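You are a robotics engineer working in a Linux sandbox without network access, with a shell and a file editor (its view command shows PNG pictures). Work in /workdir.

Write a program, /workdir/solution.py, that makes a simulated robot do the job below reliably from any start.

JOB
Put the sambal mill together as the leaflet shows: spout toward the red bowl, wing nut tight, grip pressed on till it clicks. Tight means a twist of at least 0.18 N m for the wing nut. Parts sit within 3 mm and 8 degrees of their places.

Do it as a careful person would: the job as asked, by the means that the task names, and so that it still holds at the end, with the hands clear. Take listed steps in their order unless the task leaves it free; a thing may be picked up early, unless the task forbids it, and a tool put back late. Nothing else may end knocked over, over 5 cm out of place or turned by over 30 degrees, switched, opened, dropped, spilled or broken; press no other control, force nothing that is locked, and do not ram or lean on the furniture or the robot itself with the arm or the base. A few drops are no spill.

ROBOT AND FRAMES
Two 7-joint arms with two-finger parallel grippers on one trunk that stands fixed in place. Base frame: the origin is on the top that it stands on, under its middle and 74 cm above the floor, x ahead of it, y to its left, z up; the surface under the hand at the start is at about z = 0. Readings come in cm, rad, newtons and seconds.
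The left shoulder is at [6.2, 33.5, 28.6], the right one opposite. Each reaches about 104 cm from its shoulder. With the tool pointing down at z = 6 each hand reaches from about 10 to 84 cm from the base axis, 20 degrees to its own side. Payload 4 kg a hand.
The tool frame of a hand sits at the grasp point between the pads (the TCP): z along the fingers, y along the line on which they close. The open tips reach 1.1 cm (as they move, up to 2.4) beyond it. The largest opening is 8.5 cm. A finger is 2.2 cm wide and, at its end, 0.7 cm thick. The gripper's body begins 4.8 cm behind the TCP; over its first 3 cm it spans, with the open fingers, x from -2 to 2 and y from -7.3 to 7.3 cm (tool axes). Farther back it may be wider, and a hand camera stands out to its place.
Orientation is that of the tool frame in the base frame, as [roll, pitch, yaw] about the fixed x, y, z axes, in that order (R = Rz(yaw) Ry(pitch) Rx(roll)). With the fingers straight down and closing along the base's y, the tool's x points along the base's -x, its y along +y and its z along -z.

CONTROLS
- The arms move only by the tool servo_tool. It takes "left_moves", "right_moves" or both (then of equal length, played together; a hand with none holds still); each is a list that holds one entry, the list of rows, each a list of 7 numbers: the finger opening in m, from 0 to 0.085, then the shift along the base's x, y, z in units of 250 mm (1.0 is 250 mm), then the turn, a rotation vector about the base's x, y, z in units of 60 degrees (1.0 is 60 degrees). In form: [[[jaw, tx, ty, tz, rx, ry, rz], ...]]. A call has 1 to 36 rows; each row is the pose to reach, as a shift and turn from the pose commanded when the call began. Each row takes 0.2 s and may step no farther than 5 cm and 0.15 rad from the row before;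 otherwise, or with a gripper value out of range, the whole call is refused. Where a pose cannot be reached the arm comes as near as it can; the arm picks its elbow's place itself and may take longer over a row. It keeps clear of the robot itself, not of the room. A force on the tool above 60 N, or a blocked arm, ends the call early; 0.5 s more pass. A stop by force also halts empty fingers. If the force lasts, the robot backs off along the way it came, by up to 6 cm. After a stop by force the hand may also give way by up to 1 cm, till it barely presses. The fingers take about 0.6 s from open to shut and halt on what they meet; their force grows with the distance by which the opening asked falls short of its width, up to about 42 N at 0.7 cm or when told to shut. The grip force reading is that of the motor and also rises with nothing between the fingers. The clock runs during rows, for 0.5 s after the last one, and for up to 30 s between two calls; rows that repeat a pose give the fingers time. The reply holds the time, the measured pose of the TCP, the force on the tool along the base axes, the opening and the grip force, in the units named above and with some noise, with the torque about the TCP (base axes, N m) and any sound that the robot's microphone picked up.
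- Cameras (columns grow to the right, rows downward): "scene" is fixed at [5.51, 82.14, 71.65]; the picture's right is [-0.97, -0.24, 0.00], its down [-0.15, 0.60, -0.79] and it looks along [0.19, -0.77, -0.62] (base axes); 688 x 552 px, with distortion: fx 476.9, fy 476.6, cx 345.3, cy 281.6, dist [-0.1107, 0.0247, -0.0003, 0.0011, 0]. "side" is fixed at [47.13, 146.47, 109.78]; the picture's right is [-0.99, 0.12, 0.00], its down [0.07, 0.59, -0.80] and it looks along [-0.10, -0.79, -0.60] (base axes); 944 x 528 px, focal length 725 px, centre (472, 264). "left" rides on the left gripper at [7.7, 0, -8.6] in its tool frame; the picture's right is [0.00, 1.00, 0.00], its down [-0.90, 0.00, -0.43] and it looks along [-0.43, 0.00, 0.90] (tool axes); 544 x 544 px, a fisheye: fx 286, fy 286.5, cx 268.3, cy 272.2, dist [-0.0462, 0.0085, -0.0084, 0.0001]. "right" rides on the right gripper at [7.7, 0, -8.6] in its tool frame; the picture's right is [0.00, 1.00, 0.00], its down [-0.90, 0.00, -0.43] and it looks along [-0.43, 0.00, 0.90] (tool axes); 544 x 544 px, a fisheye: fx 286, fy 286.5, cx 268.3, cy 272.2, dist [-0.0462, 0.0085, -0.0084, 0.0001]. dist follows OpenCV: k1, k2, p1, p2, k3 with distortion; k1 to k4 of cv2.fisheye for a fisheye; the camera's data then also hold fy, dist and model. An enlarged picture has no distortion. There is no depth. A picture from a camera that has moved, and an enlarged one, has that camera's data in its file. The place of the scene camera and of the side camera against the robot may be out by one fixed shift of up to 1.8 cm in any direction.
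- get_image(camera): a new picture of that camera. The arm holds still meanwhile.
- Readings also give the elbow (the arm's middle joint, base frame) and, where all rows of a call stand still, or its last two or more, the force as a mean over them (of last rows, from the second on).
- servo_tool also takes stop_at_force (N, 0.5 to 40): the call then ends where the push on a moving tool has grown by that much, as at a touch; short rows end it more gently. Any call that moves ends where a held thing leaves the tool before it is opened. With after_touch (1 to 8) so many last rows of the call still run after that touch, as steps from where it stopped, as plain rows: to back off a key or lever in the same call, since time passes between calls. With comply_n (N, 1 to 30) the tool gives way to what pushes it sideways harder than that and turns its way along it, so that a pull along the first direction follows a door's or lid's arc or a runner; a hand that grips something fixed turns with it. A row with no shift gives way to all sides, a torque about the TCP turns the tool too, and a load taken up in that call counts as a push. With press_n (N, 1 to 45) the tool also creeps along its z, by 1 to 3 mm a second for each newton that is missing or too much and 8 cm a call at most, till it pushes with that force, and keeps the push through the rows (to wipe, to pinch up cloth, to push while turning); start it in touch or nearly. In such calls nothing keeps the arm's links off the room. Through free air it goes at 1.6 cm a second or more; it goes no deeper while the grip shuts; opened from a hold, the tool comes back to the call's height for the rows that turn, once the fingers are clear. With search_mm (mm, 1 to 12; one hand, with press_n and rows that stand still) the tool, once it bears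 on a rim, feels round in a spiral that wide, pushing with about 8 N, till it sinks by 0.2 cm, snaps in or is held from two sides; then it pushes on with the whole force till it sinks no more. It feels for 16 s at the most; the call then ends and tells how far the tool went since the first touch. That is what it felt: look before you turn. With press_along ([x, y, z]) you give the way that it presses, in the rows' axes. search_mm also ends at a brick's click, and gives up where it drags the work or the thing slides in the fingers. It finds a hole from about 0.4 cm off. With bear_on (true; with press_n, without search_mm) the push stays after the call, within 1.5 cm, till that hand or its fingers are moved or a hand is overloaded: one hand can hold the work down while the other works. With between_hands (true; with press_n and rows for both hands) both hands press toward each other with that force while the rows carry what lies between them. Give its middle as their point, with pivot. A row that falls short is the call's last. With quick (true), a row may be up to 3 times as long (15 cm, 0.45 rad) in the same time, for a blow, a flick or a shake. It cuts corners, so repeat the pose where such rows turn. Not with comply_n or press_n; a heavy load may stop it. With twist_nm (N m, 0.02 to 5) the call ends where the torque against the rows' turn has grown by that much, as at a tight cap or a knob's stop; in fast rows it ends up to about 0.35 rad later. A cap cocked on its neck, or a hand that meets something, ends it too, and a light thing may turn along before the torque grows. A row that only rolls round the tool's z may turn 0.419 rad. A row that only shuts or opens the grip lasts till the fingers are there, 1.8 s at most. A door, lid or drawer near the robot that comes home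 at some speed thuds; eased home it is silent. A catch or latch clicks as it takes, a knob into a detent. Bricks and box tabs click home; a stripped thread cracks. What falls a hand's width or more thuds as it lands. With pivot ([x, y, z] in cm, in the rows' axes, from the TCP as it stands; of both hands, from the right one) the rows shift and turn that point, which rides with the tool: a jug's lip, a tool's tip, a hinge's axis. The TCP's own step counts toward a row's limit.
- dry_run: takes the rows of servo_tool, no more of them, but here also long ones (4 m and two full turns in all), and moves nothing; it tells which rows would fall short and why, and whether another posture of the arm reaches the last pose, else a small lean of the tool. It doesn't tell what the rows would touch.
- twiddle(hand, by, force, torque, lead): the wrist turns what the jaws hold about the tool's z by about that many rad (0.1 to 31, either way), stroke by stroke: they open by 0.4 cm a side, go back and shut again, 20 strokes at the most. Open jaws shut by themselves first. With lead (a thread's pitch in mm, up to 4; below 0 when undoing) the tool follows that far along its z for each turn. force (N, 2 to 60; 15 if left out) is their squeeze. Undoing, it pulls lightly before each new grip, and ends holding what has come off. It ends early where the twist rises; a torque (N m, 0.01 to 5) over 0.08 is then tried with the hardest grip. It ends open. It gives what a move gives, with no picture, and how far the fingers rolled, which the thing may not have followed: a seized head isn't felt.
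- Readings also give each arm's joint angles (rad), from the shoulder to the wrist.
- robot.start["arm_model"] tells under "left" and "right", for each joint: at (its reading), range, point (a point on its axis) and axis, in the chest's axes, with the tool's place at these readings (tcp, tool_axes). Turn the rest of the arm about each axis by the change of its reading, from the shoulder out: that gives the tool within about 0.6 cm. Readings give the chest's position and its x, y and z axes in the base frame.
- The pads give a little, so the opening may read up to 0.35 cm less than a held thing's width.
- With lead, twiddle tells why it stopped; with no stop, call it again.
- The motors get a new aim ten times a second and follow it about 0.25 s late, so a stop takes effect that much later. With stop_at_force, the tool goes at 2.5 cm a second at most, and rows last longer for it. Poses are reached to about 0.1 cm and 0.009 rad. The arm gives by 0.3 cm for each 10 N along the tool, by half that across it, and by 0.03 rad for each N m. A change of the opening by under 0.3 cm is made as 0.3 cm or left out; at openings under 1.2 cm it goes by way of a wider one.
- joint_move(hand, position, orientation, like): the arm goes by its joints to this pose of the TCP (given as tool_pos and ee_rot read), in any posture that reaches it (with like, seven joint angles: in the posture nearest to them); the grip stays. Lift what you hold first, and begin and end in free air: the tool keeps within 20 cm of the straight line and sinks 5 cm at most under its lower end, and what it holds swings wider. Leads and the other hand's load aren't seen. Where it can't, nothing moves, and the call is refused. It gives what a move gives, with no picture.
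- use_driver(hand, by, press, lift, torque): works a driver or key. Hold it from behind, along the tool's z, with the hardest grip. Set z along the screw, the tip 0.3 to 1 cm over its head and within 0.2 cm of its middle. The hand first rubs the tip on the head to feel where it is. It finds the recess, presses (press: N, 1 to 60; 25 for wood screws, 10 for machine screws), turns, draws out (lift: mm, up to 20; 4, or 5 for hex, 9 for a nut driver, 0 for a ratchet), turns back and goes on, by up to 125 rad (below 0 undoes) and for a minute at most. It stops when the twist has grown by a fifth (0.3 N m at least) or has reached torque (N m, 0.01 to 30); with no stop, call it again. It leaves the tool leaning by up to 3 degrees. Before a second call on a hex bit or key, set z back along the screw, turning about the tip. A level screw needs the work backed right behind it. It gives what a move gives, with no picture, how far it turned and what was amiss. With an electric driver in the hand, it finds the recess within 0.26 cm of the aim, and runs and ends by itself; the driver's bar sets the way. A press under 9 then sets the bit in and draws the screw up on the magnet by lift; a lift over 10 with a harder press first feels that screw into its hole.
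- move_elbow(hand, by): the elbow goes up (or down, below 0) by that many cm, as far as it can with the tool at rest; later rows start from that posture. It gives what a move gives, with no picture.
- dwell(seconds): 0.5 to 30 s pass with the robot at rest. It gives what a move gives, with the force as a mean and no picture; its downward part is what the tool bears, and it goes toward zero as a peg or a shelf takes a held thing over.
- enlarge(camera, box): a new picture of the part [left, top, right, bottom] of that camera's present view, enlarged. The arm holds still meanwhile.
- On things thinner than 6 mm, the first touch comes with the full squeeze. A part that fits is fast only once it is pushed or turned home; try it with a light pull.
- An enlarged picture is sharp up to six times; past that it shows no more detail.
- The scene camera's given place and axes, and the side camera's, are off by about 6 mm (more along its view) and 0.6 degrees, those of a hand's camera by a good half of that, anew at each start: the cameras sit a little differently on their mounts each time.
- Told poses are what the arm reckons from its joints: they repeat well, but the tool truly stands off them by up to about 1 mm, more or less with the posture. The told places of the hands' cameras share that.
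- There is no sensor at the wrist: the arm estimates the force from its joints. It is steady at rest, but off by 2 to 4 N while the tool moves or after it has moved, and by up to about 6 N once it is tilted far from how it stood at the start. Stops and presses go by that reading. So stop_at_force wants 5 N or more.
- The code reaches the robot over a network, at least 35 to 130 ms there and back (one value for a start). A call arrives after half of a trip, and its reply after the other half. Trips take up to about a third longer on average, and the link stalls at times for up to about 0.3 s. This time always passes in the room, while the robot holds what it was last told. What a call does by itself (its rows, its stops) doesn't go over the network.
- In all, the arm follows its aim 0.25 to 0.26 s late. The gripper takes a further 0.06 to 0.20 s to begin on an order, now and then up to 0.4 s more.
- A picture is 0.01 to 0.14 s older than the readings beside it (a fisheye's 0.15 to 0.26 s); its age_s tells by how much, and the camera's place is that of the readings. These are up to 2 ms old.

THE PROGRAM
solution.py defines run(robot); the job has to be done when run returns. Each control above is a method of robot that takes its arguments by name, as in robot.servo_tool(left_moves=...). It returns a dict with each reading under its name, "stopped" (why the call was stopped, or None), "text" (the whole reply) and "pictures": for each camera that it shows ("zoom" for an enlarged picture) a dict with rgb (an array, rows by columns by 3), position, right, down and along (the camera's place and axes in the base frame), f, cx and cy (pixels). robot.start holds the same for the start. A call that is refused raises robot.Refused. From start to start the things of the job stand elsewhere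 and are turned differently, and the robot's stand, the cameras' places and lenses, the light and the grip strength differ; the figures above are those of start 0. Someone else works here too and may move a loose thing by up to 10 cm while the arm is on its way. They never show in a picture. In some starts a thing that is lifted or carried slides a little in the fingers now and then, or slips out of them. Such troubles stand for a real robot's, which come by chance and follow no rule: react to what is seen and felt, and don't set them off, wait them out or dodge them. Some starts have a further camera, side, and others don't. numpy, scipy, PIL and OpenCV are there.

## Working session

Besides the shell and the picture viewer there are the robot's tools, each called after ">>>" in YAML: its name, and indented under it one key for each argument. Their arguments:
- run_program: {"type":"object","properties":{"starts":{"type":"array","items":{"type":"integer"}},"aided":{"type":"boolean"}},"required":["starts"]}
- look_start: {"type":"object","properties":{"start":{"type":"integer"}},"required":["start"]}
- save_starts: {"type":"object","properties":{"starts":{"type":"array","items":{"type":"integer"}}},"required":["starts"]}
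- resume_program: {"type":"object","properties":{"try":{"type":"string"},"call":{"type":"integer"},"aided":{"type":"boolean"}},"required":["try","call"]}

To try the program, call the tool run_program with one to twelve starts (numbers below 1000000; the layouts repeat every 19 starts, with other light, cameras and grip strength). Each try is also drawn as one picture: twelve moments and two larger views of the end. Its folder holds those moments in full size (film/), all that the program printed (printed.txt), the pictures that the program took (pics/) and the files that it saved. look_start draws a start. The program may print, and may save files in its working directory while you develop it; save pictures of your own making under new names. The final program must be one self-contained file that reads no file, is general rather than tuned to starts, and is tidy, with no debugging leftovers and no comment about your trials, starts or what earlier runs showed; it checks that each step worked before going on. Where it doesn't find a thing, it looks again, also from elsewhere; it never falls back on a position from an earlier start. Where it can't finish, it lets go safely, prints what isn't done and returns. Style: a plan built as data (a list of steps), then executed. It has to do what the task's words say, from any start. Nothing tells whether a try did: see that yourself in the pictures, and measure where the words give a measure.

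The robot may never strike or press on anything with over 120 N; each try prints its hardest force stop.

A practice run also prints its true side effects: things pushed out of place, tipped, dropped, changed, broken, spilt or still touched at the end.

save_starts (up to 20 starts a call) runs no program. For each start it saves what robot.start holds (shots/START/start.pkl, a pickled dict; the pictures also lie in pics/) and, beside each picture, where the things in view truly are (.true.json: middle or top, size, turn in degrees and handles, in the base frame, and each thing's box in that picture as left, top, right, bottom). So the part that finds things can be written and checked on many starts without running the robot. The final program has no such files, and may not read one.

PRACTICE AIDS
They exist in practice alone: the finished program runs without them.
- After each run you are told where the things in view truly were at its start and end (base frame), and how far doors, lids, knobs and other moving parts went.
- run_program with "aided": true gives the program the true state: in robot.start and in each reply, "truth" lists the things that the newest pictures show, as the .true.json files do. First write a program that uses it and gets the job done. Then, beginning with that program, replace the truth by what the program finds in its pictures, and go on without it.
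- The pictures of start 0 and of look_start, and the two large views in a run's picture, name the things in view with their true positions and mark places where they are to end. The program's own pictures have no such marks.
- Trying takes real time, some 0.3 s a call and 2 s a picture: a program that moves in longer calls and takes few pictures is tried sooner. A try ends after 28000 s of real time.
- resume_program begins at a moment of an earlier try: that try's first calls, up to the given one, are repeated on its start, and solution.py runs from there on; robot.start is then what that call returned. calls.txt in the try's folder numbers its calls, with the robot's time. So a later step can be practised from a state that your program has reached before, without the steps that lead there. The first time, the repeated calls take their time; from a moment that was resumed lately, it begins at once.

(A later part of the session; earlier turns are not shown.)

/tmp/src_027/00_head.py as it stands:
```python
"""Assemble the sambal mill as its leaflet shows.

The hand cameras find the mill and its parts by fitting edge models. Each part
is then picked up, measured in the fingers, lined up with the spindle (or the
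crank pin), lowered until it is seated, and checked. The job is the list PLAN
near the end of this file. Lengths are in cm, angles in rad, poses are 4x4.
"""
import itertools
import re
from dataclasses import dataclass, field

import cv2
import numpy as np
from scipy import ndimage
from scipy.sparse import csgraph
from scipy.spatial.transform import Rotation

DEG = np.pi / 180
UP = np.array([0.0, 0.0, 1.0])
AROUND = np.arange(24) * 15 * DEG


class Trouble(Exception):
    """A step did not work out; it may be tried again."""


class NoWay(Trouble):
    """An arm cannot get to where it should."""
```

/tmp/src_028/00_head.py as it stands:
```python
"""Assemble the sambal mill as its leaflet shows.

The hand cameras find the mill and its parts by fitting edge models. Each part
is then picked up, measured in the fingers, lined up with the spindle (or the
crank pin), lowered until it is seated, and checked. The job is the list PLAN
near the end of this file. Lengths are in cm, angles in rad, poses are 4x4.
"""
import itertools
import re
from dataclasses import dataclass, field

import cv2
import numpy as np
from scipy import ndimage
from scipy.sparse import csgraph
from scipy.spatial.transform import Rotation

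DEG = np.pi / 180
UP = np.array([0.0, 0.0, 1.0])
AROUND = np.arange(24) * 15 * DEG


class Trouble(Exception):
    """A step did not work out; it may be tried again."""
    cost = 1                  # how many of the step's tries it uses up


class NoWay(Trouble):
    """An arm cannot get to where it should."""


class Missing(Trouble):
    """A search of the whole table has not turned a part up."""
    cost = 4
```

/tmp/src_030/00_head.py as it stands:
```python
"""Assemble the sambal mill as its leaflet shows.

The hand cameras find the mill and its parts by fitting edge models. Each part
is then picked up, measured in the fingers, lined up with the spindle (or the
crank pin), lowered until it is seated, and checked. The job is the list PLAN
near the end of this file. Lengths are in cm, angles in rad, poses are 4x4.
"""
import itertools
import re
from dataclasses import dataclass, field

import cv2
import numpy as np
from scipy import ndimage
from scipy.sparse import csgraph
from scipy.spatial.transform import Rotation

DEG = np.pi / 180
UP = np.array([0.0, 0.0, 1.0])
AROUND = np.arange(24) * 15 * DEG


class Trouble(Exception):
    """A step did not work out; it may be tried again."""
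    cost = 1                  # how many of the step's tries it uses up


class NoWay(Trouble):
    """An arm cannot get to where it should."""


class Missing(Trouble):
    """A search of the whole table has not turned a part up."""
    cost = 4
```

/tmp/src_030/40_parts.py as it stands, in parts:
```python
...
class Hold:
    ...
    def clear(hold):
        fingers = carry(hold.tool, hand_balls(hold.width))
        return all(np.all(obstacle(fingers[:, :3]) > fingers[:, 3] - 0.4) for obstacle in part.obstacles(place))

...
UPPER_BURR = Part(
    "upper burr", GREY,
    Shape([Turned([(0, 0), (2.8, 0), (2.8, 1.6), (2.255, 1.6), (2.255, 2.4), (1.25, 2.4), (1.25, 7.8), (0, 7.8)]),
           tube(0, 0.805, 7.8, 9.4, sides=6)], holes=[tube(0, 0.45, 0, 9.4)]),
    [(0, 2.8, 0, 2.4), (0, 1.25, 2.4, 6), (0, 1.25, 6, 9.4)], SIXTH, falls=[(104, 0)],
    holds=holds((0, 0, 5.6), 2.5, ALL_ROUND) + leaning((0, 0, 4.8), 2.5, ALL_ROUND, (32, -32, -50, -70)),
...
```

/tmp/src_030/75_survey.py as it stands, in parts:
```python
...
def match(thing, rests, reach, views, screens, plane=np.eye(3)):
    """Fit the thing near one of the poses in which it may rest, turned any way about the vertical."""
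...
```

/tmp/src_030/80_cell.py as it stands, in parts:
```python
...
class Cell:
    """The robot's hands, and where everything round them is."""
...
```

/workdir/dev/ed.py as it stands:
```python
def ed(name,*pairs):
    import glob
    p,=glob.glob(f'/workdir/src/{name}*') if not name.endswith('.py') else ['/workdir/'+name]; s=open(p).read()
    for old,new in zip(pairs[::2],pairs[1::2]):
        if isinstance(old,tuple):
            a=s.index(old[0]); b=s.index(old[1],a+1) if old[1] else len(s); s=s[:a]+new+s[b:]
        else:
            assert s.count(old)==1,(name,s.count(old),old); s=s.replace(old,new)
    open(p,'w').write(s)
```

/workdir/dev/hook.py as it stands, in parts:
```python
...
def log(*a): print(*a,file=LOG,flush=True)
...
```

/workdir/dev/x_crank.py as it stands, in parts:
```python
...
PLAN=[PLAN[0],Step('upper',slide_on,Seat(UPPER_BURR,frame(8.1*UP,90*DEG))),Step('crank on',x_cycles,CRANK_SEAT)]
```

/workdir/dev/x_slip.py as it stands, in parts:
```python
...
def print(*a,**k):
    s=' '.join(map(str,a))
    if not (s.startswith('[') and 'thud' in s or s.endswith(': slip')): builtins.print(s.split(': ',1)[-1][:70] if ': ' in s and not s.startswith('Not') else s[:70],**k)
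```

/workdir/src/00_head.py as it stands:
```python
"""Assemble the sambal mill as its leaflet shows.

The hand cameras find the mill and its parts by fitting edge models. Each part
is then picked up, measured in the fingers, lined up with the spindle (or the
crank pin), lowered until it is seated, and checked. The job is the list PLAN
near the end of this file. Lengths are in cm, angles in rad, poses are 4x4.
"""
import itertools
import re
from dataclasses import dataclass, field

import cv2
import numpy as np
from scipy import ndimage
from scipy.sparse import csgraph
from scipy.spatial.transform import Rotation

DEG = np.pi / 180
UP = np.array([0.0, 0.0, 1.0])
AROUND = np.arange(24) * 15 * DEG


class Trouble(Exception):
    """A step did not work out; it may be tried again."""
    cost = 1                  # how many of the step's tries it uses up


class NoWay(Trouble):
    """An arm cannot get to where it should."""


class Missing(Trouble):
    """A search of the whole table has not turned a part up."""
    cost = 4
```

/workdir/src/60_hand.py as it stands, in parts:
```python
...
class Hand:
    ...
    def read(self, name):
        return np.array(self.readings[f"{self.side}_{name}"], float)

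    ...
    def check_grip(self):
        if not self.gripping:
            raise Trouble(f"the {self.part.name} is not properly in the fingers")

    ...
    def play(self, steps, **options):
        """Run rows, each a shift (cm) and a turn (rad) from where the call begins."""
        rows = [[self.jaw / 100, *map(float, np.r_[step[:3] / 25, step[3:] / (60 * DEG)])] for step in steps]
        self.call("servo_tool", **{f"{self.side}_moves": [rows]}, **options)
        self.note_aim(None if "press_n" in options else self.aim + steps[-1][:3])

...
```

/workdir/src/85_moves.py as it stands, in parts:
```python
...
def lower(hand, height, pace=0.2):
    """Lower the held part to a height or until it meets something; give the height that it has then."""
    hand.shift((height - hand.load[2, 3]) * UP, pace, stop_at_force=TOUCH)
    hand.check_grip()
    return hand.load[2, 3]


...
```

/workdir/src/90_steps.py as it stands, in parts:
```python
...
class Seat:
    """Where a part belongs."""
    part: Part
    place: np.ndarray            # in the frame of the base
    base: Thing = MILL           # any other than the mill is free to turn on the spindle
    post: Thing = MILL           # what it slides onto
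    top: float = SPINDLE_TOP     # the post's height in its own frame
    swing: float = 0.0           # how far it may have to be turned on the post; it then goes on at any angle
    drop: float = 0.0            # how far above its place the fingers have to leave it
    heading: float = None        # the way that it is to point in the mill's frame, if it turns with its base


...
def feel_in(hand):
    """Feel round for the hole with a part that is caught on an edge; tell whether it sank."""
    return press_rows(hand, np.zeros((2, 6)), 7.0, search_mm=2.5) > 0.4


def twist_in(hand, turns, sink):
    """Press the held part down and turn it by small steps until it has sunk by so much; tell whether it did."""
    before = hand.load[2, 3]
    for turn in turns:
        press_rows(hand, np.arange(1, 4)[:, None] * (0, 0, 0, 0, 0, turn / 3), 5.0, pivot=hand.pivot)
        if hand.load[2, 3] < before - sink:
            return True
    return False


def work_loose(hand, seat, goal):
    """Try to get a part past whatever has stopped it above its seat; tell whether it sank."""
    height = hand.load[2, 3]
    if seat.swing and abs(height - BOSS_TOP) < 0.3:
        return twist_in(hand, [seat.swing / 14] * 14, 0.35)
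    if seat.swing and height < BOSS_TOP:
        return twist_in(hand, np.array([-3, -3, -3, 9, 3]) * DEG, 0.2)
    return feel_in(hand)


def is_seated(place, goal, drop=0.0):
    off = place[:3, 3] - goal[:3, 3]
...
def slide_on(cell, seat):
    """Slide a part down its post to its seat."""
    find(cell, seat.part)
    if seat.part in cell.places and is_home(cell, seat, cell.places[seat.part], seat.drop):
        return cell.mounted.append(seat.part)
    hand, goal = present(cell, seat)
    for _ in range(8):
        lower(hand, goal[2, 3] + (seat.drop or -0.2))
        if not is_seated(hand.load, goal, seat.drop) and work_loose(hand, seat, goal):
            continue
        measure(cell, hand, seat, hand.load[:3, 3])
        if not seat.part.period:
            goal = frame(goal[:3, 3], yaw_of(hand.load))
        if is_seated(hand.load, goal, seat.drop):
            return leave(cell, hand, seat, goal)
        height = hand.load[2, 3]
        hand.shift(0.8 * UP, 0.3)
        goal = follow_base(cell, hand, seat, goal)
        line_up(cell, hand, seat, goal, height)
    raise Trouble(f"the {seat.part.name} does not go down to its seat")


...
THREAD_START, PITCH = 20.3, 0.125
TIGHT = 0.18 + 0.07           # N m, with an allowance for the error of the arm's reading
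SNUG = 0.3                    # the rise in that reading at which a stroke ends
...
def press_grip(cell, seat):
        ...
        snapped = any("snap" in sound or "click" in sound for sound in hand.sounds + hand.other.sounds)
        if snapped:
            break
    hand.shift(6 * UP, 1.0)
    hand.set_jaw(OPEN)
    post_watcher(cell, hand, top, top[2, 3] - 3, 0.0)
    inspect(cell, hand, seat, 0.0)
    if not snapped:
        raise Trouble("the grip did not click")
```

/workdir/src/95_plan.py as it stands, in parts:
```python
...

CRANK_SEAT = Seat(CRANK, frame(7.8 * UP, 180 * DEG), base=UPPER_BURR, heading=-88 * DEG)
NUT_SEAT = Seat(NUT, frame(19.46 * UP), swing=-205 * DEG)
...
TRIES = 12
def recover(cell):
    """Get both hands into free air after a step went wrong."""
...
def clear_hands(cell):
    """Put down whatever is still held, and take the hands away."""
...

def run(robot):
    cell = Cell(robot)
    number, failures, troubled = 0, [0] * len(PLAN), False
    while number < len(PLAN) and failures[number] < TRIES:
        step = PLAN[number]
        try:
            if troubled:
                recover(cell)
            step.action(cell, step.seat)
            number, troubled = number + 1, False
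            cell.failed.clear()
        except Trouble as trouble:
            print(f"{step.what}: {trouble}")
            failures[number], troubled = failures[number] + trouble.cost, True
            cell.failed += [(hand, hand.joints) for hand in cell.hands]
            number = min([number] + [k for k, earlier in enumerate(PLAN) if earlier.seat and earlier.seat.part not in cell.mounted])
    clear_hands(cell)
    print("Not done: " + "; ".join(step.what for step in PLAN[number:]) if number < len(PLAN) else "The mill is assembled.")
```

>>> run_program:
  starts: [81,91,79,69,75,85,87,68]
  aided: true

```text
start 81: the program ran to its end; ended at 953 s after 413 calls; force stops 0; side effects: none; picture: runs/032_start81/film.png
truly, at the start (base frame, cm): spouted pan middle [25.5, 24.0, 1.2], turned -78.0 degrees; lower burr middle [9.4, 4.7, 1.5], turned -87.0 degrees; brass spacer middle [12.2, -17.1, 1.9], turned -101.0 degrees; upper burr middle [-0.5, -13.9, 4.7], turned -154.0 degrees; hopper middle [30.4, -29.6, 2.9], turned 23.0 degrees; crank middle [30.8, -16.1, 1.5], turned 167.0 degrees; nylon washer middle [11.1, -22.6, 2.1], turned -101.0 degrees; wing nut middle [11.3, 12.5, 1.0], turned -27.0 degrees; crank grip middle [12.7, 25.8, 2.9], turned 4.0 degrees; leaflet middle [55.1, -14.0, 13.3], turned -94.0 degrees; sambal bowl middle [24.0, 9.5, 2.1], turned 180.0 degrees
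truly, at the end (base frame, cm): spouted pan middle [25.5, 24.0, 1.2], turned -78.0 degrees; lower burr middle [9.4, 4.7, 1.5], turned -87.0 degrees; brass spacer middle [12.2, -17.1, 1.9], turned -101.0 degrees; upper burr middle [24.0, -2.0, 12.8], turned -93.0 degrees; hopper middle [30.4, -29.6, 2.9], turned 23.0 degrees; crank middle [47.2, 24.2, 1.5], turned 61.0 degrees; nylon washer middle [11.1, -22.6, 2.1], turned -101.0 degrees; wing nut middle [11.3, 12.5, 1.0], turned -27.0 degrees; crank grip middle [12.7, 25.8, 2.9], turned 4.0 degrees; sealed shallot tub middle [40.0, 48.0, 4.0], turned -90.0 degrees; sealed chilli tub middle [40.0, -52.0, 4.0], turned -90.0 degrees
CYC A lean 0 first 1.57 searched end 0.97 pivoted 8.7 JAM
CYC B lean 0 first 0.10  end 0.09 pivoted 0.3 OK
CYC C lean 1 first 0.09  end 0.09 pivoted 0.4 OK
CYC D lean 0 first 0.06  end 0.10 pivoted 0.3 OK
CYC A lean 1 first 1.51 searched end 0.16 pivoted 4.5 OK
CYC B lean 5 first 0.13  end 0.12 pivoted 0.2 OK
CYC C lean 5 first 0.12  end 0.12 pivoted 0.3 OK
CYC D lean 5 first 0.01  end 0.12 pivoted 0.3 OK
CYC A lean 6 first 1.51 searched end 1.07 pivoted 9.4 JAM
CYC B lean 1 first -0.08  end 0.11 pivoted 0.2 OK
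CYC C lean 1 first -0.05  end 0.08 pivoted 0.2 OK
CYC D lean 1 first -0.08  end 0.10 pivoted 0.2 OK
The mill is assembled.

start 91: the program ran to its end; ended at 1089 s after 479 calls; force stops 0; side effects: none; picture: runs/032_start91/film.png
truly, at the start (base frame, cm): spouted pan middle [20.5, 23.5, 1.2], turned -75.0 degrees; lower burr middle [12.3, 9.0, 1.5], turned -6.0 degrees; brass spacer middle [11.5, -13.2, 1.9], turned -119.0 degrees; upper burr middle [27.5, -14.3, 4.7], turned -85.0 degrees; hopper middle [23.0, -28.4, 2.9], turned -21.0 degrees; crank middle [21.9, -45.5, 1.5], turned 158.0 degrees; nylon washer middle [8.8, -18.1, 2.1], turned -119.0 degrees; wing nut middle [24.8, 38.4, 1.0], turned -144.0 degrees; crank grip middle [8.6, -1.9, 2.9], turned -115.0 degrees; leaflet middle [53.9, 9.6, 13.3], turned -93.0 degrees; sambal bowl middle [24.0, 9.5, 2.1], turned 180.0 degrees; sealed chilli tub middle [40.0, -52.0, 4.0], turned -90.0 degrees
truly, at the end (base frame, cm): spouted pan middle [20.5, 23.5, 1.2], turned -75.0 degrees; lower burr middle [12.3, 9.0, 1.5], turned -6.0 degrees; brass spacer middle [11.5, -13.2, 1.9], turned -119.0 degrees; upper burr middle [24.0, -2.0, 12.8], turned 90.0 degrees; hopper middle [23.0, -28.4, 2.9], turned -21.0 degrees; crank middle [43.2, -28.1, 1.5], turned -2.0 degrees; nylon washer middle [8.8, -18.1, 2.1], turned -119.0 degrees; wing nut middle [24.8, 38.4, 1.0], turned -144.0 degrees; crank grip middle [8.6, -1.9, 2.9], turned -115.0 degrees; sealed shallot tub middle [40.0, 48.0, 4.0], turned -90.0 degrees; sealed chilli tub middle [40.0, -52.0, 4.0], turned -90.0 degrees
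CYC A lean 19 first 1.62 searched end 0.06 pivoted 2.2 OK
CYC B lean 16 first 0.07  end -0.00 pivoted 0.2 OK
CYC C lean 16 first 0.05  end -0.01 pivoted 0.2 OK
CYC D lean 15 first -0.02  end -0.01 pivoted 0.2 OK
CYC A lean 15 first 1.13 searched end 1.20 pivoted 15.8 JAM
CYC B lean 0 first 0.41 searched end 1.31 pivoted 19.2 JAM
CYC C lean 1 first 0.08  end 0.07 pivoted 0.5 OK
CYC D lean 0 first 0.05  end 0.10 pivoted 0.8 OK
CYC A lean 1 first 1.49 searched end 1.28 pivoted 15.2 JAM
CYC B lean 1 first 0.02  end 0.12 pivoted 2.0 OK
CYC C lean 2 first 0.03  end 0.13 pivoted 2.0 OK
CYC D lean 4 first 0.07  end 0.08 pivoted 1.5 OK
The mill is assembled.

start 79: the program ran to its end; ended at 822 s after 351 calls; force stops 0; side effects: none; picture: runs/032_start79/film.png
truly, at the start (base frame, cm): spouted pan middle [26.7, 25.4, 1.2], turned 157.0 degrees; lower burr middle [29.0, 9.5, 1.5], turned -7.0 degrees; brass spacer middle [3.2, -10.7, 1.9], turned -79.0 degrees; upper burr middle [-5.5, -25.7, 4.7], turned 102.0 degrees; hopper middle [24.9, -22.4, 2.9], turned 25.0 degrees; crank middle [37.3, -37.4, 1.5], turned 50.0 degrees; nylon washer middle [4.2, -16.2, 2.1], turned -79.0 degrees; wing nut middle [9.8, 9.2, 1.0], turned -68.0 degrees; crank grip middle [5.0, 22.9, 2.9], turned 14.0 degrees; leaflet middle [50.7, -7.4, 13.3], turned -87.0 degrees; sambal bowl middle [19.0, 9.5, 2.1], turned 180.0 degrees
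truly, at the end (base frame, cm): spouted pan middle [26.7, 25.4, 1.2], turned 157.0 degrees; lower burr middle [29.0, 9.5, 1.5], turned -7.0 degrees; brass spacer middle [3.2, -10.7, 1.9], turned -79.0 degrees; upper burr middle [19.0, -2.0, 12.8], turned 84.0 degrees; hopper middle [24.9, -22.4, 2.9], turned 25.0 degrees; crank middle [46.8, 24.1, 1.5], turned -180.0 degrees; nylon washer middle [4.2, -16.2, 2.1], turned -79.0 degrees; wing nut middle [9.8, 9.2, 1.0], turned -68.0 degrees; crank grip middle [5.0, 22.9, 2.9], turned 14.0 degrees; sealed shallot tub middle [35.0, 48.0, 4.0], turned -90.0 degrees; sealed chilli tub middle [35.0, -52.0, 4.0], turned -90.0 degrees
CYC A lean 18 first 1.42 searched end 0.15 pivoted 4.0 OK
CYC B lean 14 first 0.03  end 0.06 pivoted 0.5 OK
CYC C lean 13 first -0.01  end 0.06 pivoted 0.9 OK
CYC D lean 14 first 0.03  end 0.06 pivoted 0.4 OK
CYC A lean 14 first 1.57 searched end 0.14 pivoted 3.5 OK
CYC B lean 10 first 0.03  end 0.06 pivoted 0.4 OK
CYC C lean 10 first 0.01  end 0.06 pivoted 0.7 OK
CYC D lean 10 first 0.01  end 0.06 pivoted 0.5 OK
CYC A lean 9 first -0.01  end 0.06 pivoted 1.7 OK
CYC B lean 9 first 0.03  end 0.06 pivoted 0.6 OK
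CYC C lean 8 first 0.02  end 0.06 pivoted 0.3 OK
CYC D lean 8 first -0.04  end 0.06 pivoted 0.1 OK
The mill is assembled.

start 69: the program ran to its end; ended at 753 s after 356 calls; force stops 0; side effects: none; picture: runs/032_start69/film.png
truly, at the start (base frame, cm): spouted pan middle [26.3, 28.4, 1.2], turned -11.0 degrees; lower burr middle [39.4, 2.4, 1.5], turned -14.0 degrees; brass spacer middle [20.6, -12.7, 1.9], turned -87.0 degrees; upper burr middle [-5.3, -12.4, 4.7], turned 170.0 degrees; hopper middle [25.3, -29.4, 2.9], turned 153.0 degrees; crank middle [14.4, -38.5, 1.5], turned -99.0 degrees; nylon washer middle [20.9, -18.3, 2.1], turned -87.0 degrees; wing nut middle [20.2, 44.9, 1.0], turned 85.0 degrees; crank grip middle [4.4, 23.2, 2.9], turned 110.0 degrees; leaflet middle [54.5, 1.7, 13.3], turned -89.0 degrees; sambal bowl middle [24.0, 14.5, 2.1], turned 180.0 degrees
truly, at the end (base frame, cm): spouted pan middle [26.3, 28.4, 1.2], turned -11.0 degrees; lower burr middle [39.4, 2.4, 1.5], turned -14.0 degrees; brass spacer middle [20.6, -12.7, 1.9], turned -87.0 degrees; upper burr middle [24.0, 3.0, 12.8], turned -150.0 degrees; hopper middle [25.3, -29.4, 2.9], turned 153.0 degrees; crank middle [6.9, -16.0, 1.5], turned 180.0 degrees; nylon washer middle [20.9, -18.3, 2.1], turned -87.0 degrees; wing nut middle [20.2, 44.9, 1.0], turned 85.0 degrees; crank grip middle [4.4, 23.2, 2.9], turned 110.0 degrees; sealed chilli tub middle [40.0, -47.0, 4.0], turned -90.0 degrees; sealed shallot tub middle [40.0, 53.0, 4.0], turned -90.0 degrees
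CYC A lean 0 first 1.62 searched end 0.13 pivoted 4.3 OK
CYC B lean 4 first 0.05  end 0.09 pivoted 0.2 OK
CYC C lean 5 first -0.05  end 0.11 pivoted 1.7 OK
CYC D lean 7 first -0.01  end 0.10 pivoted 1.1 OK
CYC A lean 7 first 0.06  end 0.08 pivoted 0.2 OK
CYC B lean 8 first 0.07  end 0.09 pivoted 0.3 OK
CYC C lean 7 first 0.09  end 0.10 pivoted 0.2 OK
CYC D lean 8 first 0.00  end 0.08 pivoted 0.1 OK
CYC A lean 8 first 0.07  end 0.08 pivoted 0.2 OK
CYC B lean 8 first 0.06  end 0.09 pivoted 0.2 OK
CYC C lean 9 first 0.08  end 0.06 pivoted 0.1 OK
CYC D lean 8 first 0.09  end 0.10 pivoted 0.2 OK
The mill is assembled.

start 75: the program ran to its end; ended at 728 s after 345 calls; force stops 0; side effects: none; picture: runs/032_start75/film.png
truly, at the start (base frame, cm): spouted pan middle [30.6, 47.7, 1.2], turned -5.0 degrees; lower burr middle [40.6, 33.3, 1.5], turned -104.0 degrees; brass spacer middle [24.3, 10.8, 1.9], turned -90.0 degrees; upper burr middle [32.0, 8.9, 4.7], turned 163.0 degrees; hopper middle [23.7, -22.4, 2.9], turned 15.0 degrees; crank middle [16.1, -0.9, 1.5], turned -101.0 degrees; nylon washer middle [24.2, 5.2, 2.1], turned -90.0 degrees; wing nut middle [16.9, 56.1, 1.0], turned -49.0 degrees; crank grip middle [42.7, 60.7, 2.9], turned -66.0 degrees; leaflet middle [60.5, 24.7, 13.3], turned -86.0 degrees; sambal bowl middle [29.0, 34.5, 2.1], turned 180.0 degrees; peg board middle [24.3, 8.0, 1.0], turned -90.0 degrees; sealed chilli tub middle [45.0, -27.0, 4.0], turned -90.0 degrees
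truly, at the end (base frame, cm): spouted pan middle [30.6, 47.7, 1.2], turned -5.0 degrees; lower burr middle [40.6, 33.3, 1.5], turned -104.0 degrees; brass spacer middle [24.3, 10.8, 1.9], turned -90.0 degrees; upper burr middle [29.0, 23.1, 12.8], turned 88.0 degrees; hopper middle [23.7, -22.4, 2.9], turned 15.0 degrees; crank middle [39.1, -4.0, 1.5], turned 0.0 degrees; nylon washer middle [24.2, 5.2, 2.1], turned -90.0 degrees; wing nut middle [16.9, 56.1, 1.0], turned -49.0 degrees; crank grip middle [42.7, 60.7, 2.9], turned -66.0 degrees; sealed chilli tub middle [45.0, -27.0, 4.0], turned -90.0 degrees; sambal bowl middle [29.0, 34.5, 2.1], turned 180.0 degrees
CYC A lean 18 first -0.07  end 0.03 pivoted 0.2 OK
CYC B lean 18 first 0.01  end 0.03 pivoted 0.6 OK
CYC C lean 18 first -0.11  end 0.07 pivoted 2.4 OK
CYC D lean 15 first 0.05  end 0.02 pivoted 0.3 OK
CYC A lean 16 first 1.55 searched end 0.64 pivoted 5.8 JAM
CYC B lean 10 first 0.00  end 0.01 pivoted 0.4 OK
CYC C lean 10 first 0.02  end 0.02 pivoted 0.3 OK
CYC D lean 9 first 0.01  end 0.01 pivoted 1.0 OK
CYC A lean 9 first -0.01  end 0.00 pivoted 0.4 OK
CYC B lean 9 first -0.01  end 0.01 pivoted 0.4 OK
CYC C lean 8 first 0.01  end 0.02 pivoted 0.3 OK
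CYC D lean 9 first 0.02  end 0.30 pivoted 4.7 JAM
The mill is assembled.

start 85: the program ran to its end; ended at 1132 s after 469 calls; force stops 0; side effects: none; picture: runs/032_start85/film.png
truly, at the start (base frame, cm): spouted pan middle [35.6, 50.3, 1.2], turned -26.0 degrees; lower burr middle [32.8, 26.1, 1.5], turned 16.0 degrees; brass spacer middle [10.6, 11.4, 1.9], turned -100.0 degrees; upper burr middle [28.5, 35.0, 4.7], turned 172.0 degrees; hopper middle [21.7, 3.6, 2.9], turned -62.0 degrees; crank middle [-3.3, 17.8, 1.5], turned -112.0 degrees; nylon washer middle [9.6, 5.9, 2.1], turned -100.0 degrees; wing nut middle [17.9, 54.1, 1.0], turned 105.0 degrees; crank grip middle [5.5, 68.5, 2.9], turned 19.0 degrees; leaflet middle [48.2, 18.6, 13.3], turned -90.0 degrees; sealed shallot tub middle [35.0, 73.0, 4.0], turned -90.0 degrees
truly, at the end (base frame, cm): spouted pan middle [35.6, 50.3, 1.2], turned -26.0 degrees; lower burr middle [32.8, 26.1, 1.5], turned 16.0 degrees; brass spacer middle [10.6, 11.4, 1.9], turned -100.0 degrees; upper burr middle [19.0, 23.0, 12.8], turned 74.0 degrees; hopper middle [21.7, 3.6, 2.9], turned -62.0 degrees; crank middle [10.8, -15.8, 1.5], turned 149.0 degrees; nylon washer middle [9.6, 5.9, 2.1], turned -100.0 degrees; wing nut middle [17.9, 54.1, 1.0], turned 105.0 degrees; crank grip middle [5.5, 68.5, 2.9], turned 19.0 degrees; sealed chilli tub middle [35.0, -27.0, 4.0], turned -90.0 degrees
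CYC A lean 4 first 1.67 searched end 1.09 pivoted 10.8 JAM
[147] heard: thud
crank on: the right arm was stopped: stopped (right hand): the held thing left the tool; the commanded pose is now the measured one
CYC C lean 32 first 0.06  end 0.05 pivoted 1.2 OK
CYC D lean 31 first 0.10  end 0.14 pivoted 1.3 OK
CYC A lean 29 first 1.59 searched end 1.02 pivoted 10.1 JAM
[311] heard: thud
crank on: the left arm was stopped: stopped (left hand): the held thing left the tool; the commanded pose is now the measured one
CYC C lean 2 first 0.11  end 0.05 pivoted 0.2 OK
CYC D lean 2 first -0.03  end 0.10 pivoted 0.1 OK
CYC A lean 2 first 1.54 searched end 0.13 pivoted 3.2 OK
CYC B lean 4 first -0.08  end 0.08 pivoted 0.4 OK
CYC C lean 4 first -0.03  end 0.09 pivoted 0.4 OK
CYC D lean 4 first 1.31 searched end 1.26 pivoted 12.1 JAM
The mill is assembled.

start 87: the program ran to its end; ended at 1112 s after 443 calls; force stops 0; side effects: none; picture: runs/032_start87/film.png
truly, at the start (base frame, cm): spouted pan middle [36.1, 18.2, 1.2], turned -89.0 degrees; lower burr middle [12.3, -4.8, 1.5], turned -85.0 degrees; brass spacer middle [20.5, -14.5, 1.9], turned -81.0 degrees; upper burr middle [9.9, -23.0, 4.7], turned 180.0 degrees; hopper middle [38.2, -36.2, 2.9], turned 37.0 degrees; crank middle [16.8, -43.4, 1.5], turned -166.0 degrees; nylon washer middle [21.4, -20.0, 2.1], turned -81.0 degrees; wing nut middle [9.7, 15.3, 1.0], turned 149.0 degrees; crank grip middle [8.2, 2.9, 2.9], turned -148.0 degrees; leaflet middle [55.1, -3.6, 13.3], turned -90.0 degrees; sambal bowl middle [24.0, 9.5, 2.1], turned 180.0 degrees
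truly, at the end (base frame, cm): spouted pan middle [36.1, 18.2, 1.2], turned -89.0 degrees; lower burr middle [12.3, -4.8, 1.5], turned -85.0 degrees; brass spacer middle [20.5, -14.5, 1.9], turned -81.0 degrees; upper burr middle [24.0, -2.0, 12.8], turned -156.0 degrees; hopper middle [38.2, -36.2, 2.9], turned 37.0 degrees; crank middle [2.8, -16.1, 1.5], turned -180.0 degrees; nylon washer middle [21.4, -20.0, 2.1], turned -81.0 degrees; wing nut middle [9.7, 15.3, 1.0], turned 149.0 degrees; crank grip middle [8.2, 2.9, 2.9], turned -148.0 degrees; sealed shallot tub middle [40.0, 48.0, 4.0], turned -90.0 degrees; sealed chilli tub middle [40.0, -52.0, 4.0], turned -90.0 degrees
CYC A lean 32 first 0.79 searched end 1.25 pivoted 18.5 JAM
CYC B lean 4 first -0.01  end 0.06 pivoted 0.2 OK
CYC C lean 3 first 0.00  end 0.06 pivoted 0.1 OK
CYC D lean 3 first 0.55 searched end 1.31 pivoted 18.4 JAM
crank on: the crank is not properly in the fingers
CYC B lean 0 first 0.02  end 0.11 pivoted 0.5 OK
CYC C lean 1 first 0.07  end 0.08 pivoted 0.5 OK
CYC D lean 1 first 0.05  end 0.08 pivoted 0.7 OK
CYC A lean 1 first 0.09  end 0.08 pivoted 0.2 OK
CYC B lean 2 first 0.04  end 0.08 pivoted 0.3 OK
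CYC C lean 2 first 0.03  end 0.09 pivoted 1.1 OK
CYC D lean 3 first 0.07  end 0.09 pivoted 0.4 OK
The mill is assembled.

start 68: the program ran to its end; ended at 830 s after 341 calls; force stops 0; side effects: none; picture: runs/032_start68/film.png
truly, at the start (base frame, cm): spouted pan middle [36.1, 18.2, 1.2], turned -89.0 degrees; lower burr middle [12.3, -4.8, 1.5], turned -85.0 degrees; brass spacer middle [20.5, -14.5, 1.9], turned -81.0 degrees; upper burr middle [9.9, -23.0, 4.7], turned 180.0 degrees; hopper middle [38.2, -36.2, 2.9], turned 37.0 degrees; crank middle [16.8, -43.4, 1.5], turned -166.0 degrees; nylon washer middle [21.4, -20.0, 2.1], turned -81.0 degrees; wing nut middle [9.7, 15.3, 1.0], turned 149.0 degrees; crank grip middle [8.2, 2.9, 2.9], turned -148.0 degrees; leaflet middle [55.1, -3.6, 13.3], turned -90.0 degrees; sambal bowl middle [24.0, 9.5, 2.1], turned 180.0 degrees
truly, at the end (base frame, cm): spouted pan middle [36.1, 18.2, 1.2], turned -89.0 degrees; lower burr middle [12.3, -4.8, 1.5], turned -85.0 degrees; brass spacer middle [20.5, -14.5, 1.9], turned -81.0 degrees; upper burr middle [24.0, -2.0, 12.8], turned -152.0 degrees; hopper middle [38.2, -36.2, 2.9], turned 37.0 degrees; crank middle [35.1, -20.0, 1.5], turned -90.0 degrees; nylon washer middle [21.4, -20.0, 2.1], turned -81.0 degrees; wing nut middle [9.7, 15.3, 1.0], turned 149.0 degrees; crank grip middle [8.2, 2.9, 2.9], turned -148.0 degrees; sealed shallot tub middle [40.0, 48.0, 4.0], turned -90.0 degrees; sealed chilli tub middle [40.0, -52.0, 4.0], turned -90.0 degrees
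CYC A lean 32 first 0.05  end 0.08 pivoted 0.4 OK
CYC B lean 33 first 0.10  end 0.07 pivoted 0.6 OK
CYC C lean 33 first -0.00  end 0.07 pivoted 0.4 OK
CYC D lean 34 first -0.03  end 0.00 pivoted 0.7 OK
CYC A lean 34 first 0.00  end -0.02 pivoted 0.5 OK
CYC B lean 36 first -0.03  end -0.02 pivoted 0.6 OK
CYC C lean 36 first -0.04  end -0.01 pivoted 0.7 OK
CYC D lean 37 first 0.10  end 0.03 pivoted 1.4 OK
CYC A lean 38 first 0.08  end -0.01 pivoted 1.0 OK
CYC B lean 39 first 0.09  end -0.02 pivoted 0.5 OK
CYC C lean 39 first 0.06  end 0.01 pivoted 0.5 OK
CYC D lean 40 first 0.08  end -0.04 pivoted 0.6 OK
The mill is assembled.
```

```bash
cd /workdir && cat > dev/seat_stats.py <<'E'
import sys,glob,re,collections
res=collections.defaultdict(list)
for d in sorted(sum([glob.glob(f'/workdir/runs/{r}_*') for r in sys.argv[1:]],[])):
    step=None; cur={}
    for l in open(d+'/log.txt'):
        if l.startswith('=='): step=l[3:].split(' rss')[0][:14]; cur.setdefault(step,[]); on=False
        if "12.0}" in l: on=True
        m=re.match(r'\[\d+ (\d+)s\] (.) (\w+) (\{.*\})? *\[([^]]*)\] z=(\S+)',l)
        if m and m[4] and on:
            if 'search' in m[4]: cur[step].append('S'+m[6])
            elif 'press_n' in m[4]:
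                if cur[step][-1:]!=['P']: cur[step].append('P')
            elif "force': 7.0" in m[4]: cur[step].append('L'+m[6])
            elif "12.0" in m[4] and cur[step] and cur[step][-1]!='^': cur[step].append('^')
    for k,v in cur.items(): res[k].append((d.split('/')[-1],v))
for k,v in res.items():
    odd=[(n,s) for n,s in v if any(x[0] in 'S^' for x in s)]
    print('==',k,len(odd),'of',len(v))
    if 'crank on' not in k or len(sys.argv)==2:
        for n,s in odd: print('   ',n,*s[:16])
E
python dev/seat_stats.py 028 030 031
```

```text
== mill and parts 0 of 33
== pan on the bos 2 of 33
    028_start54 L14.03 L8.02 S5.54 L5.53
    028_start64 L14.02 L8.25 S5.72 L5.71
== lower burr on  4 of 33
    028_start54 L17.12 S9.14 L7.92 P L5.97
    030_start70 L17.06 S9.08 L7.94 P L5.93
    030_start76 L14.02 L7.94 P ^ L5.73
    030_start79 L14.03 L8.01 P L5.88 ^ L5.79
== brass spacer i 11 of 33
    028_start28 L19.39 S11.42 L9.29
    028_start54 L20.91 S12.93 L9.44
    028_start59 L19.35 S11.34 L9.36
    030_start67 L19.43 S11.39 L9.47
    030_start71 L19.38 S11.41 L9.38
    030_start76 L19.45 S11.40 L9.43
    030_start79 L20.99 S13.06 L9.59 S9.59
    031_start69 L20.94 S19.53 L19.53 S11.52 L9.54
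    031_start87 L19.46 S11.47 L9.40
    031_start89 L14.10 L9.70 S9.67
    031_start91 L14.10 L9.69 S9.63
== upper burr on  14 of 33
    028_start59 L19.33 S11.40 L9.21
    028_start63 L19.45 S11.48 L9.27
    028_start64 L14.08 L9.47 S9.15
    028_start65 L19.38 S11.37 L9.21
    030_start67 L19.32 S11.35 L9.17
    030_start68 L14.16 L12.61 S11.30 L11.30 S8.89 L8.99
    030_start70 L19.31 S11.30 L9.14
    030_start71 L14.09 L9.45 S9.33
    030_start72 L14.06 L9.53 S9.22
    031_start81 L19.47 S11.51 L9.30
    031_start82 L19.18 S11.25 L9.09
    031_start83 L14.11 L9.63 S9.36
    031_start85 L19.28 S11.37 L9.17
    031_start91 L19.38 S11.42 L9.26
== hopper on the  9 of 33
    028_start24 L14.05 L11.54 S10.80 L10.82
    028_start64 L14.06 L11.59 S10.79 L10.78
    028_start65 L14.12 L11.46 S10.73 L10.74
    028_start66 L14.12 L11.51 S10.73 L10.73
    030_start70 L14.12 L11.50 S10.79 L10.76
    030_start75 L14.08 L11.53 S10.79 L10.77
    031_start69 L14.15 L11.61 S10.79 L10.80
    031_start83 L14.10 L11.58 S10.80 L10.81
    031_start87 L14.12 L11.51 S10.71 L10.71
== crank on the u 26 of 33
== nylon washer o 10 of 33
    028_start59 L20.64 S18.50 L18.45
    028_start63 L19.32 S18.62 L18.55
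    028_start65 L19.39 S18.71 L18.64
    030_start72 L19.44 S18.71 L18.66
    030_start74 L20.59 S18.53 L18.50
    030_start75 L18.90 S18.84
    031_start75 L18.67 ^ L18.69
    031_start79 L19.40 S18.66 L18.59
    031_start82 L20.75 S18.62 L18.57
    031_start89 L19.34 S18.57 L18.53
== wing nut start 0 of 33
== wing nut tight 0 of 33
== grip on the cr 2 of 33
    028_start65 L20.10 S18.18 L18.65 ^ L18.85
    031_start89 L19.94 S18.12 L18.76
== grip pressed h 0 of 33
```

```bash
cd /workdir && grep -h "^OVER" runs/*/log.txt | cut -c1-420 | head -12; awk '/== wing nut tight/,/== grip on/' runs/031_start75/log.txt | sed -E "s/stopped in row.*/STOP/" | cut -c1-125 | tail -42
```

```text
OVER 0/0:0.24 0/0:0.25 1/1:0.18 2/2:0.29 3/3:0.34 4/4:0.36 5/5:0.33 6/6:0.27 7/7:0.35 10/9:0.36 13/12:0.57 16/15:0.33 19/18:0.34 22/21:0.32 25/23:0.48 28/26:0.62 31/29:0.60 33/32:0.55 36/35:0.56 39/37:0.74 42/40:0.73 45/43:0.85 []
OVER 0/0:0.12 0/1:0.12 1/2:0.16 3/3:0.16 3/4:0.17 4/5:0.21 5/6:0.15 6/7:0.07 7/8:0.18 10/10:0.23 13/13:0.29 16/15:0.32 19/18:0.34 22/21:0.36 25/24:0.37 28/26:0.33 31/30:0.50 34/32:0.50 36/35:0.46 40/38:0.57 43/41:0.49 45/44:0.64 []
OVER 0/0:0.15 0/1:0.20 1/2:0.22 2/3:0.23 3/3:0.23 4/4:0.19 5/5:0.18 6/6:0.20 7/7:0.21 10/10:0.24 13/12:0.24 16/15:0.32 19/18:0.36 22/21:0.40 25/24:0.37 28/27:0.46 31/30:0.43 34/33:0.40 37/35:0.46 40/38:0.52 43/41:0.55 45/44:0.61 []
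OVER 0/0:-0.03 0/1:0.02 1/1:0.04 2/2:0.04 3/3:0.06 4/4:0.14 5/5:0.12 6/6:0.19 7/7:0.16 10/9:0.21 13/12:0.18 16/15:0.19 19/18:0.27 22/21:0.22 25/23:0.29 28/26:0.25 31/29:0.31 34/32:0.37 36/35:0.32 39/37:0.43 43/41:0.42 45/43:0.60 []
OVER 0/0:0.26 1/1:0.26 1/2:0.25 3/3:0.27 3/3:0.20 5/4:0.32 6/5:0.29 7/6:0.20 8/6:0.27 10/8:0.39 13/11:0.39 16/14:0.49 19/16:0.49 22/19:0.54 25/22:0.55 28/25:0.56 31/28:0.58 34/31:0.57 36/33:0.56 39/36:0.62 42/39:0.57 45/42:0.66 []
[417 871s] l servo  [28.98 23.04 22.29] z=19.61 F [ 1.8 -1.4 -0.3] Mz 0.15 w 1.72 
[418 880s] l servo {'twist_nm': 0.3} [28.97 23.02 22.25] z=19.57 F [ 1.3 -2.1 -1.2] Mz 0.25 w 1.72 
[419 881s] l servo  [28.93 23.05 22.26] z=19.58 F [-2.1 -1.6 -1.9] Mz 0.15 w 5.56 
[420 886s] l servo  [28.89 23.04 22.28] z=19.60 F [-2.1  0.3  0.5] Mz 0.19 w 5.56 
[421 888s] l servo  [28.99 23.04 22.24] z=19.56 F [ 0.9  0.1 -0.5] Mz 0.19 w 1.72 
[422 891s] l servo {'twist_nm': 0.3} [28.98 23.01 22.23] z=19.55 F [-1.7 -0.5  0.2] Mz 0.28 w 1.72 STOP
[423 894s] l servo  [29.   23.02 22.23] z=19.55 F [-1.5  0.  -0.7] Mz 0.53 w 1.79 
[424 895s] l dwell  [29.   23.02 22.23] z=19.55 F [-1.7 -0.2 -0.7] Mz 0.57 w 1.79 
[425 896s] l dwell  [29.   23.02 22.23] z=19.55 F [-1.9 -0.2 -0.6] Mz 0.39 w 1.79 
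[426 897s] l dwell  [29.   23.02 22.23] z=19.55 F [-1.7 -0.4 -0.7] Mz 0.39 w 1.79 
[427 898s] l dwell  [29.   23.02 22.23] z=19.55 F [-1.6 -0.4 -0.8] Mz 0.39 w 1.79 
[428 899s] l dwell  [29.   23.02 22.23] z=19.55 F [-1.8 -0.8 -0.4] Mz 0.4 w 1.79 
[429 900s] l dwell  [29.   23.02 22.23] z=19.55 F [-1.7 -0.7 -0.3] Mz 0.41 w 1.79 
[430 901s] l servo  [29.   23.02 22.22] z=19.54 F [-1.6 -1.  -0.7] Mz 0.26 w 3.28 
[431 902s] l dwell  [29.   23.02 22.22] z=19.54 F [-1.8 -1.  -0.8] Mz 0.25 w 3.28 
[432 903s] l dwell  [29.   23.02 22.22] z=19.54 F [-1.8 -1.  -0.8] Mz 0.26 w 3.28 
[433 904s] l dwell  [29.   23.02 22.22] z=19.54 F [-1.7 -1.  -0.8] Mz 0.28 w 3.28 
[434 905s] l dwell  [29.   23.02 22.22] z=19.54 F [-1.7 -1.  -0.7] Mz 0.28 w 3.28 
[435 906s] l dwell  [29.   23.02 22.22] z=19.54 F [-1.9 -1.  -0.9] Mz 0.26 w 3.28 
[436 907s] l dwell  [29.   23.02 22.22] z=19.54 F [-1.8 -0.9 -0.9] Mz 0.27 w 3.28 
[437 909s] l servo  [29.   23.02 22.22] z=19.54 F [-1.7 -1.2 -0.8] Mz 0.36 w 1.79 
[438 910s] l servo {'twist_nm': 0.3} [28.99 23.01 22.22] z=19.54 F [-2.6 -0.9  1.1] Mz 0.16 w 1.79 STOP
[439 913s] l servo  [29.   23.02 22.21] z=19.53 F [-2.7 -2.3 -0.6] Mz 0.81 w 1.85 
[440 914s] l dwell  [29.   23.02 22.21] z=19.53 F [-3.3 -2.1 -0.3] Mz 0.66 w 1.85 
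[441 915s] l dwell  [29.   23.02 22.21] z=19.53 F [-3.1 -2.5 -0.9] Mz 0.58 w 1.85 
[442 916s] l dwell  [29.   23.02 22.21] z=19.53 F [-2.8 -2.3 -0.8] Mz 0.57 w 1.85 
[443 917s] l dwell  [29.   23.02 22.21] z=19.53 F [-3.1 -2.5 -0.4] Mz 0.53 w 1.85 
[444 918s] l dwell  [29.   23.02 22.21] z=19.53 F [-3.1 -2.2 -0.4] Mz 0.53 w 1.79 
[445 919s] l dwell  [29.   23.02 22.21] z=19.53 F [-2.9 -2.4 -0.7] Mz 0.55 w 1.79 
[446 920s] l servo  [28.99 23.01 22.21] z=19.53 F [-3.2 -2.3 -0.8] Mz 0.3 w 3.33 
[447 921s] l dwell  [29.   23.01 22.21] z=19.53 F [-3.  -2.5 -0.9] Mz 0.3 w 3.33 
[448 922s] l dwell  [29.   23.01 22.21] z=19.53 F [-3.  -2.3 -0.8] Mz 0.31 w 3.33 
[449 923s] l dwell  [29.   23.02 22.21] z=19.53 F [-3.  -2.3 -0.8] Mz 0.31 w 3.33 
[450 924s] l dwell  [29.   23.02 22.21] z=19.53 F [-3.1 -2.3 -0.9] Mz 0.31 w 3.33 
[451 926s] l dwell  [29.   23.01 22.21] z=19.53 F [-3.1 -2.2 -0.9] Mz 0.31 w 3.33 
[452 927s] l dwell  [29.   23.01 22.21] z=19.53 F [-3.1 -2.2 -1. ] Mz 0.31 w 3.33 
[453 928s] l servo  [29.   23.02 22.21]  F [-3.1 -2.3 -1. ] Mz 0.31 w 2.65 
[454 930s] l servo  [28.96 23.03 31.27]  F [-1.9 -1.3  0. ] Mz 0.02 w 2.65 
    fit inspect wing nut [ 0.05  0.07 -0.03] [ 0.5 -0.1 -2.6] sup 0.80
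  TRUTH {'centre': [29.0, 23.0, 20.5], 'yaw': -151.0, 'tilt': 0, 'foot_top_z': [19.5, 21.6]}
STATE 9 456
== grip on the crank's pin rss 261 cpu 548
```

```bash
cd /workdir && cat > /tmp/e.py <<'E'
exec(open('/workdir/dev/ed.py').read())
ed('90',
"""    heading: float = None  """,
"""    edge: float = 0.0            # how far above its place it meets an edge that it must not be pressed on
    heading: float = None  """,
"def twist_in(hand, turns, sink):",
'''def stir_in(hand, edge):
    """Take the held part down past an edge in small circles and twists, so that no hard push can cock it."""
    lower(hand, edge + 0.2)
    for rows in np.arange(1, 73).reshape(2, 36):
        circling = np.array([(0.18 * np.cos(k * np.pi / 4), 0.18 * np.sin(k * np.pi / 4), 0, 0, 0,
                              2 * DEG * np.sin(k * 2 * np.pi / 11)) for k in rows])
        share = np.arange(1, 37)[:, None] / 36
        hand.play(np.sin(np.pi * share) * circling + share * (0, 0, -0.3, 0, 0, 0), pivot=hand.pivot)
        hand.check_grip()


def twist_in(hand, turns, sink):''',
"""    return feel_in(hand)


def is_seated""","""    return not seat.edge and feel_in(hand)


def is_seated""",
"""    for _ in range(8):
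        lower(hand, goal[2, 3] + (seat.drop or -0.2))
""","""    for _ in range(8):
        if seat.edge:
            stir_in(hand, goal[2, 3] + seat.edge)
        lower(hand, goal[2, 3] + (seat.drop or -0.2))
""",
"TIGHT = 0.18 + 0.07 ","TIGHT = 0.18 + 0.12 ",
"""        raise Trouble("the grip did not click")
""","""        raise Trouble("the grip did not click")


""")
ed('95',"base=UPPER_BURR, heading","base=UPPER_BURR, edge=1.6, heading",
("def run(robot):",None),
'''def run(robot):
    cell = Cell(robot)
    number, failures, troubled = 0, [0] * len(PLAN), False
    while number < len(PLAN) and failures[number] < TRIES:
        step = PLAN[number]
        try:
            if troubled:
                recover(cell)
            step.action(cell, step.seat)
            number, troubled = number + 1, False
            cell.failed.clear()
        except Exception as trouble:
            print(f"{step.what}: {trouble}")
            failures[number], troubled = failures[number] + getattr(trouble, "cost", Missing.cost), True
            cell.failed += [(hand, hand.joints) for hand in cell.hands]
            undone = [k for k, other in enumerate(PLAN) if other.seat and other.seat.part not in cell.mounted]
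            number = min([number] + undone)
    clear_hands(cell)
    if number < len(PLAN):
        print("Not done: " + "; ".join(step.what for step in PLAN[number:]))
    else:
        print("The mill is assembled.")
''')
E
python /tmp/e.py; tail -c 200 src/00_head.py | cat -A | tail -4; for f in src/*.py; do echo -n "$f "; tail -c 3 $f | xxd -p; done; awk 'length>120{print FILENAME": "FNR": "length}' src/*.py
```

```text
    """A search of the whole table has not turned a part up."""$
    cost = 4$
$
$
src/00_head.py src/10_geom.py src/20_arm.py src/30_shapes.py src/40_parts.py src/50_views.py src/60_hand.py src/70_routes.py src/75_survey.py src/80_cell.py src/82_find.py src/85_moves.py src/90_steps.py src/95_plan.py src/40_parts.py: 124: 121
src/40_parts.py: 146: 121
src/40_parts.py: 153: 122
src/40_parts.py: 168: 122
src/40_parts.py: 169: 123
src/40_parts.py: 201: 122
src/40_parts.py: 211: 127
src/50_views.py: 209: 125
src/75_survey.py: 46: 121
src/75_survey.py: 54: 121
src/80_cell.py: 100: 125
src/80_cell.py: 132: 130
src/80_cell.py: 137: 121
src/80_cell.py: 148: 128
src/82_find.py: 39: 130
src/82_find.py: 91: 121
src/82_find.py: 125: 126
src/85_moves.py: 25: 122
src/85_moves.py: 43: 121
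src/85_moves.py: 46: 122
src/85_moves.py: 146: 129
src/85_moves.py: 151: 125
src/85_moves.py: 154: 126
src/90_steps.py: 26: 124
src/90_steps.py: 47: 121
src/90_steps.py: 52: 126
src/90_steps.py: 59: 122
src/90_steps.py: 192: 126
src/90_steps.py: 203: 123bash: xxd: command not found
bash: xxd: command not found
bash: xxd: command not found
bash: xxd: command not found
bash: xxd: command not found
bash: xxd: command not found
bash: xxd: command not found
bash: xxd: command not found
bash: xxd: command not found
bash: xxd: command not found
bash: xxd: command not found
bash: xxd: command not found
bash: xxd: command not found
bash: xxd: command not found
```

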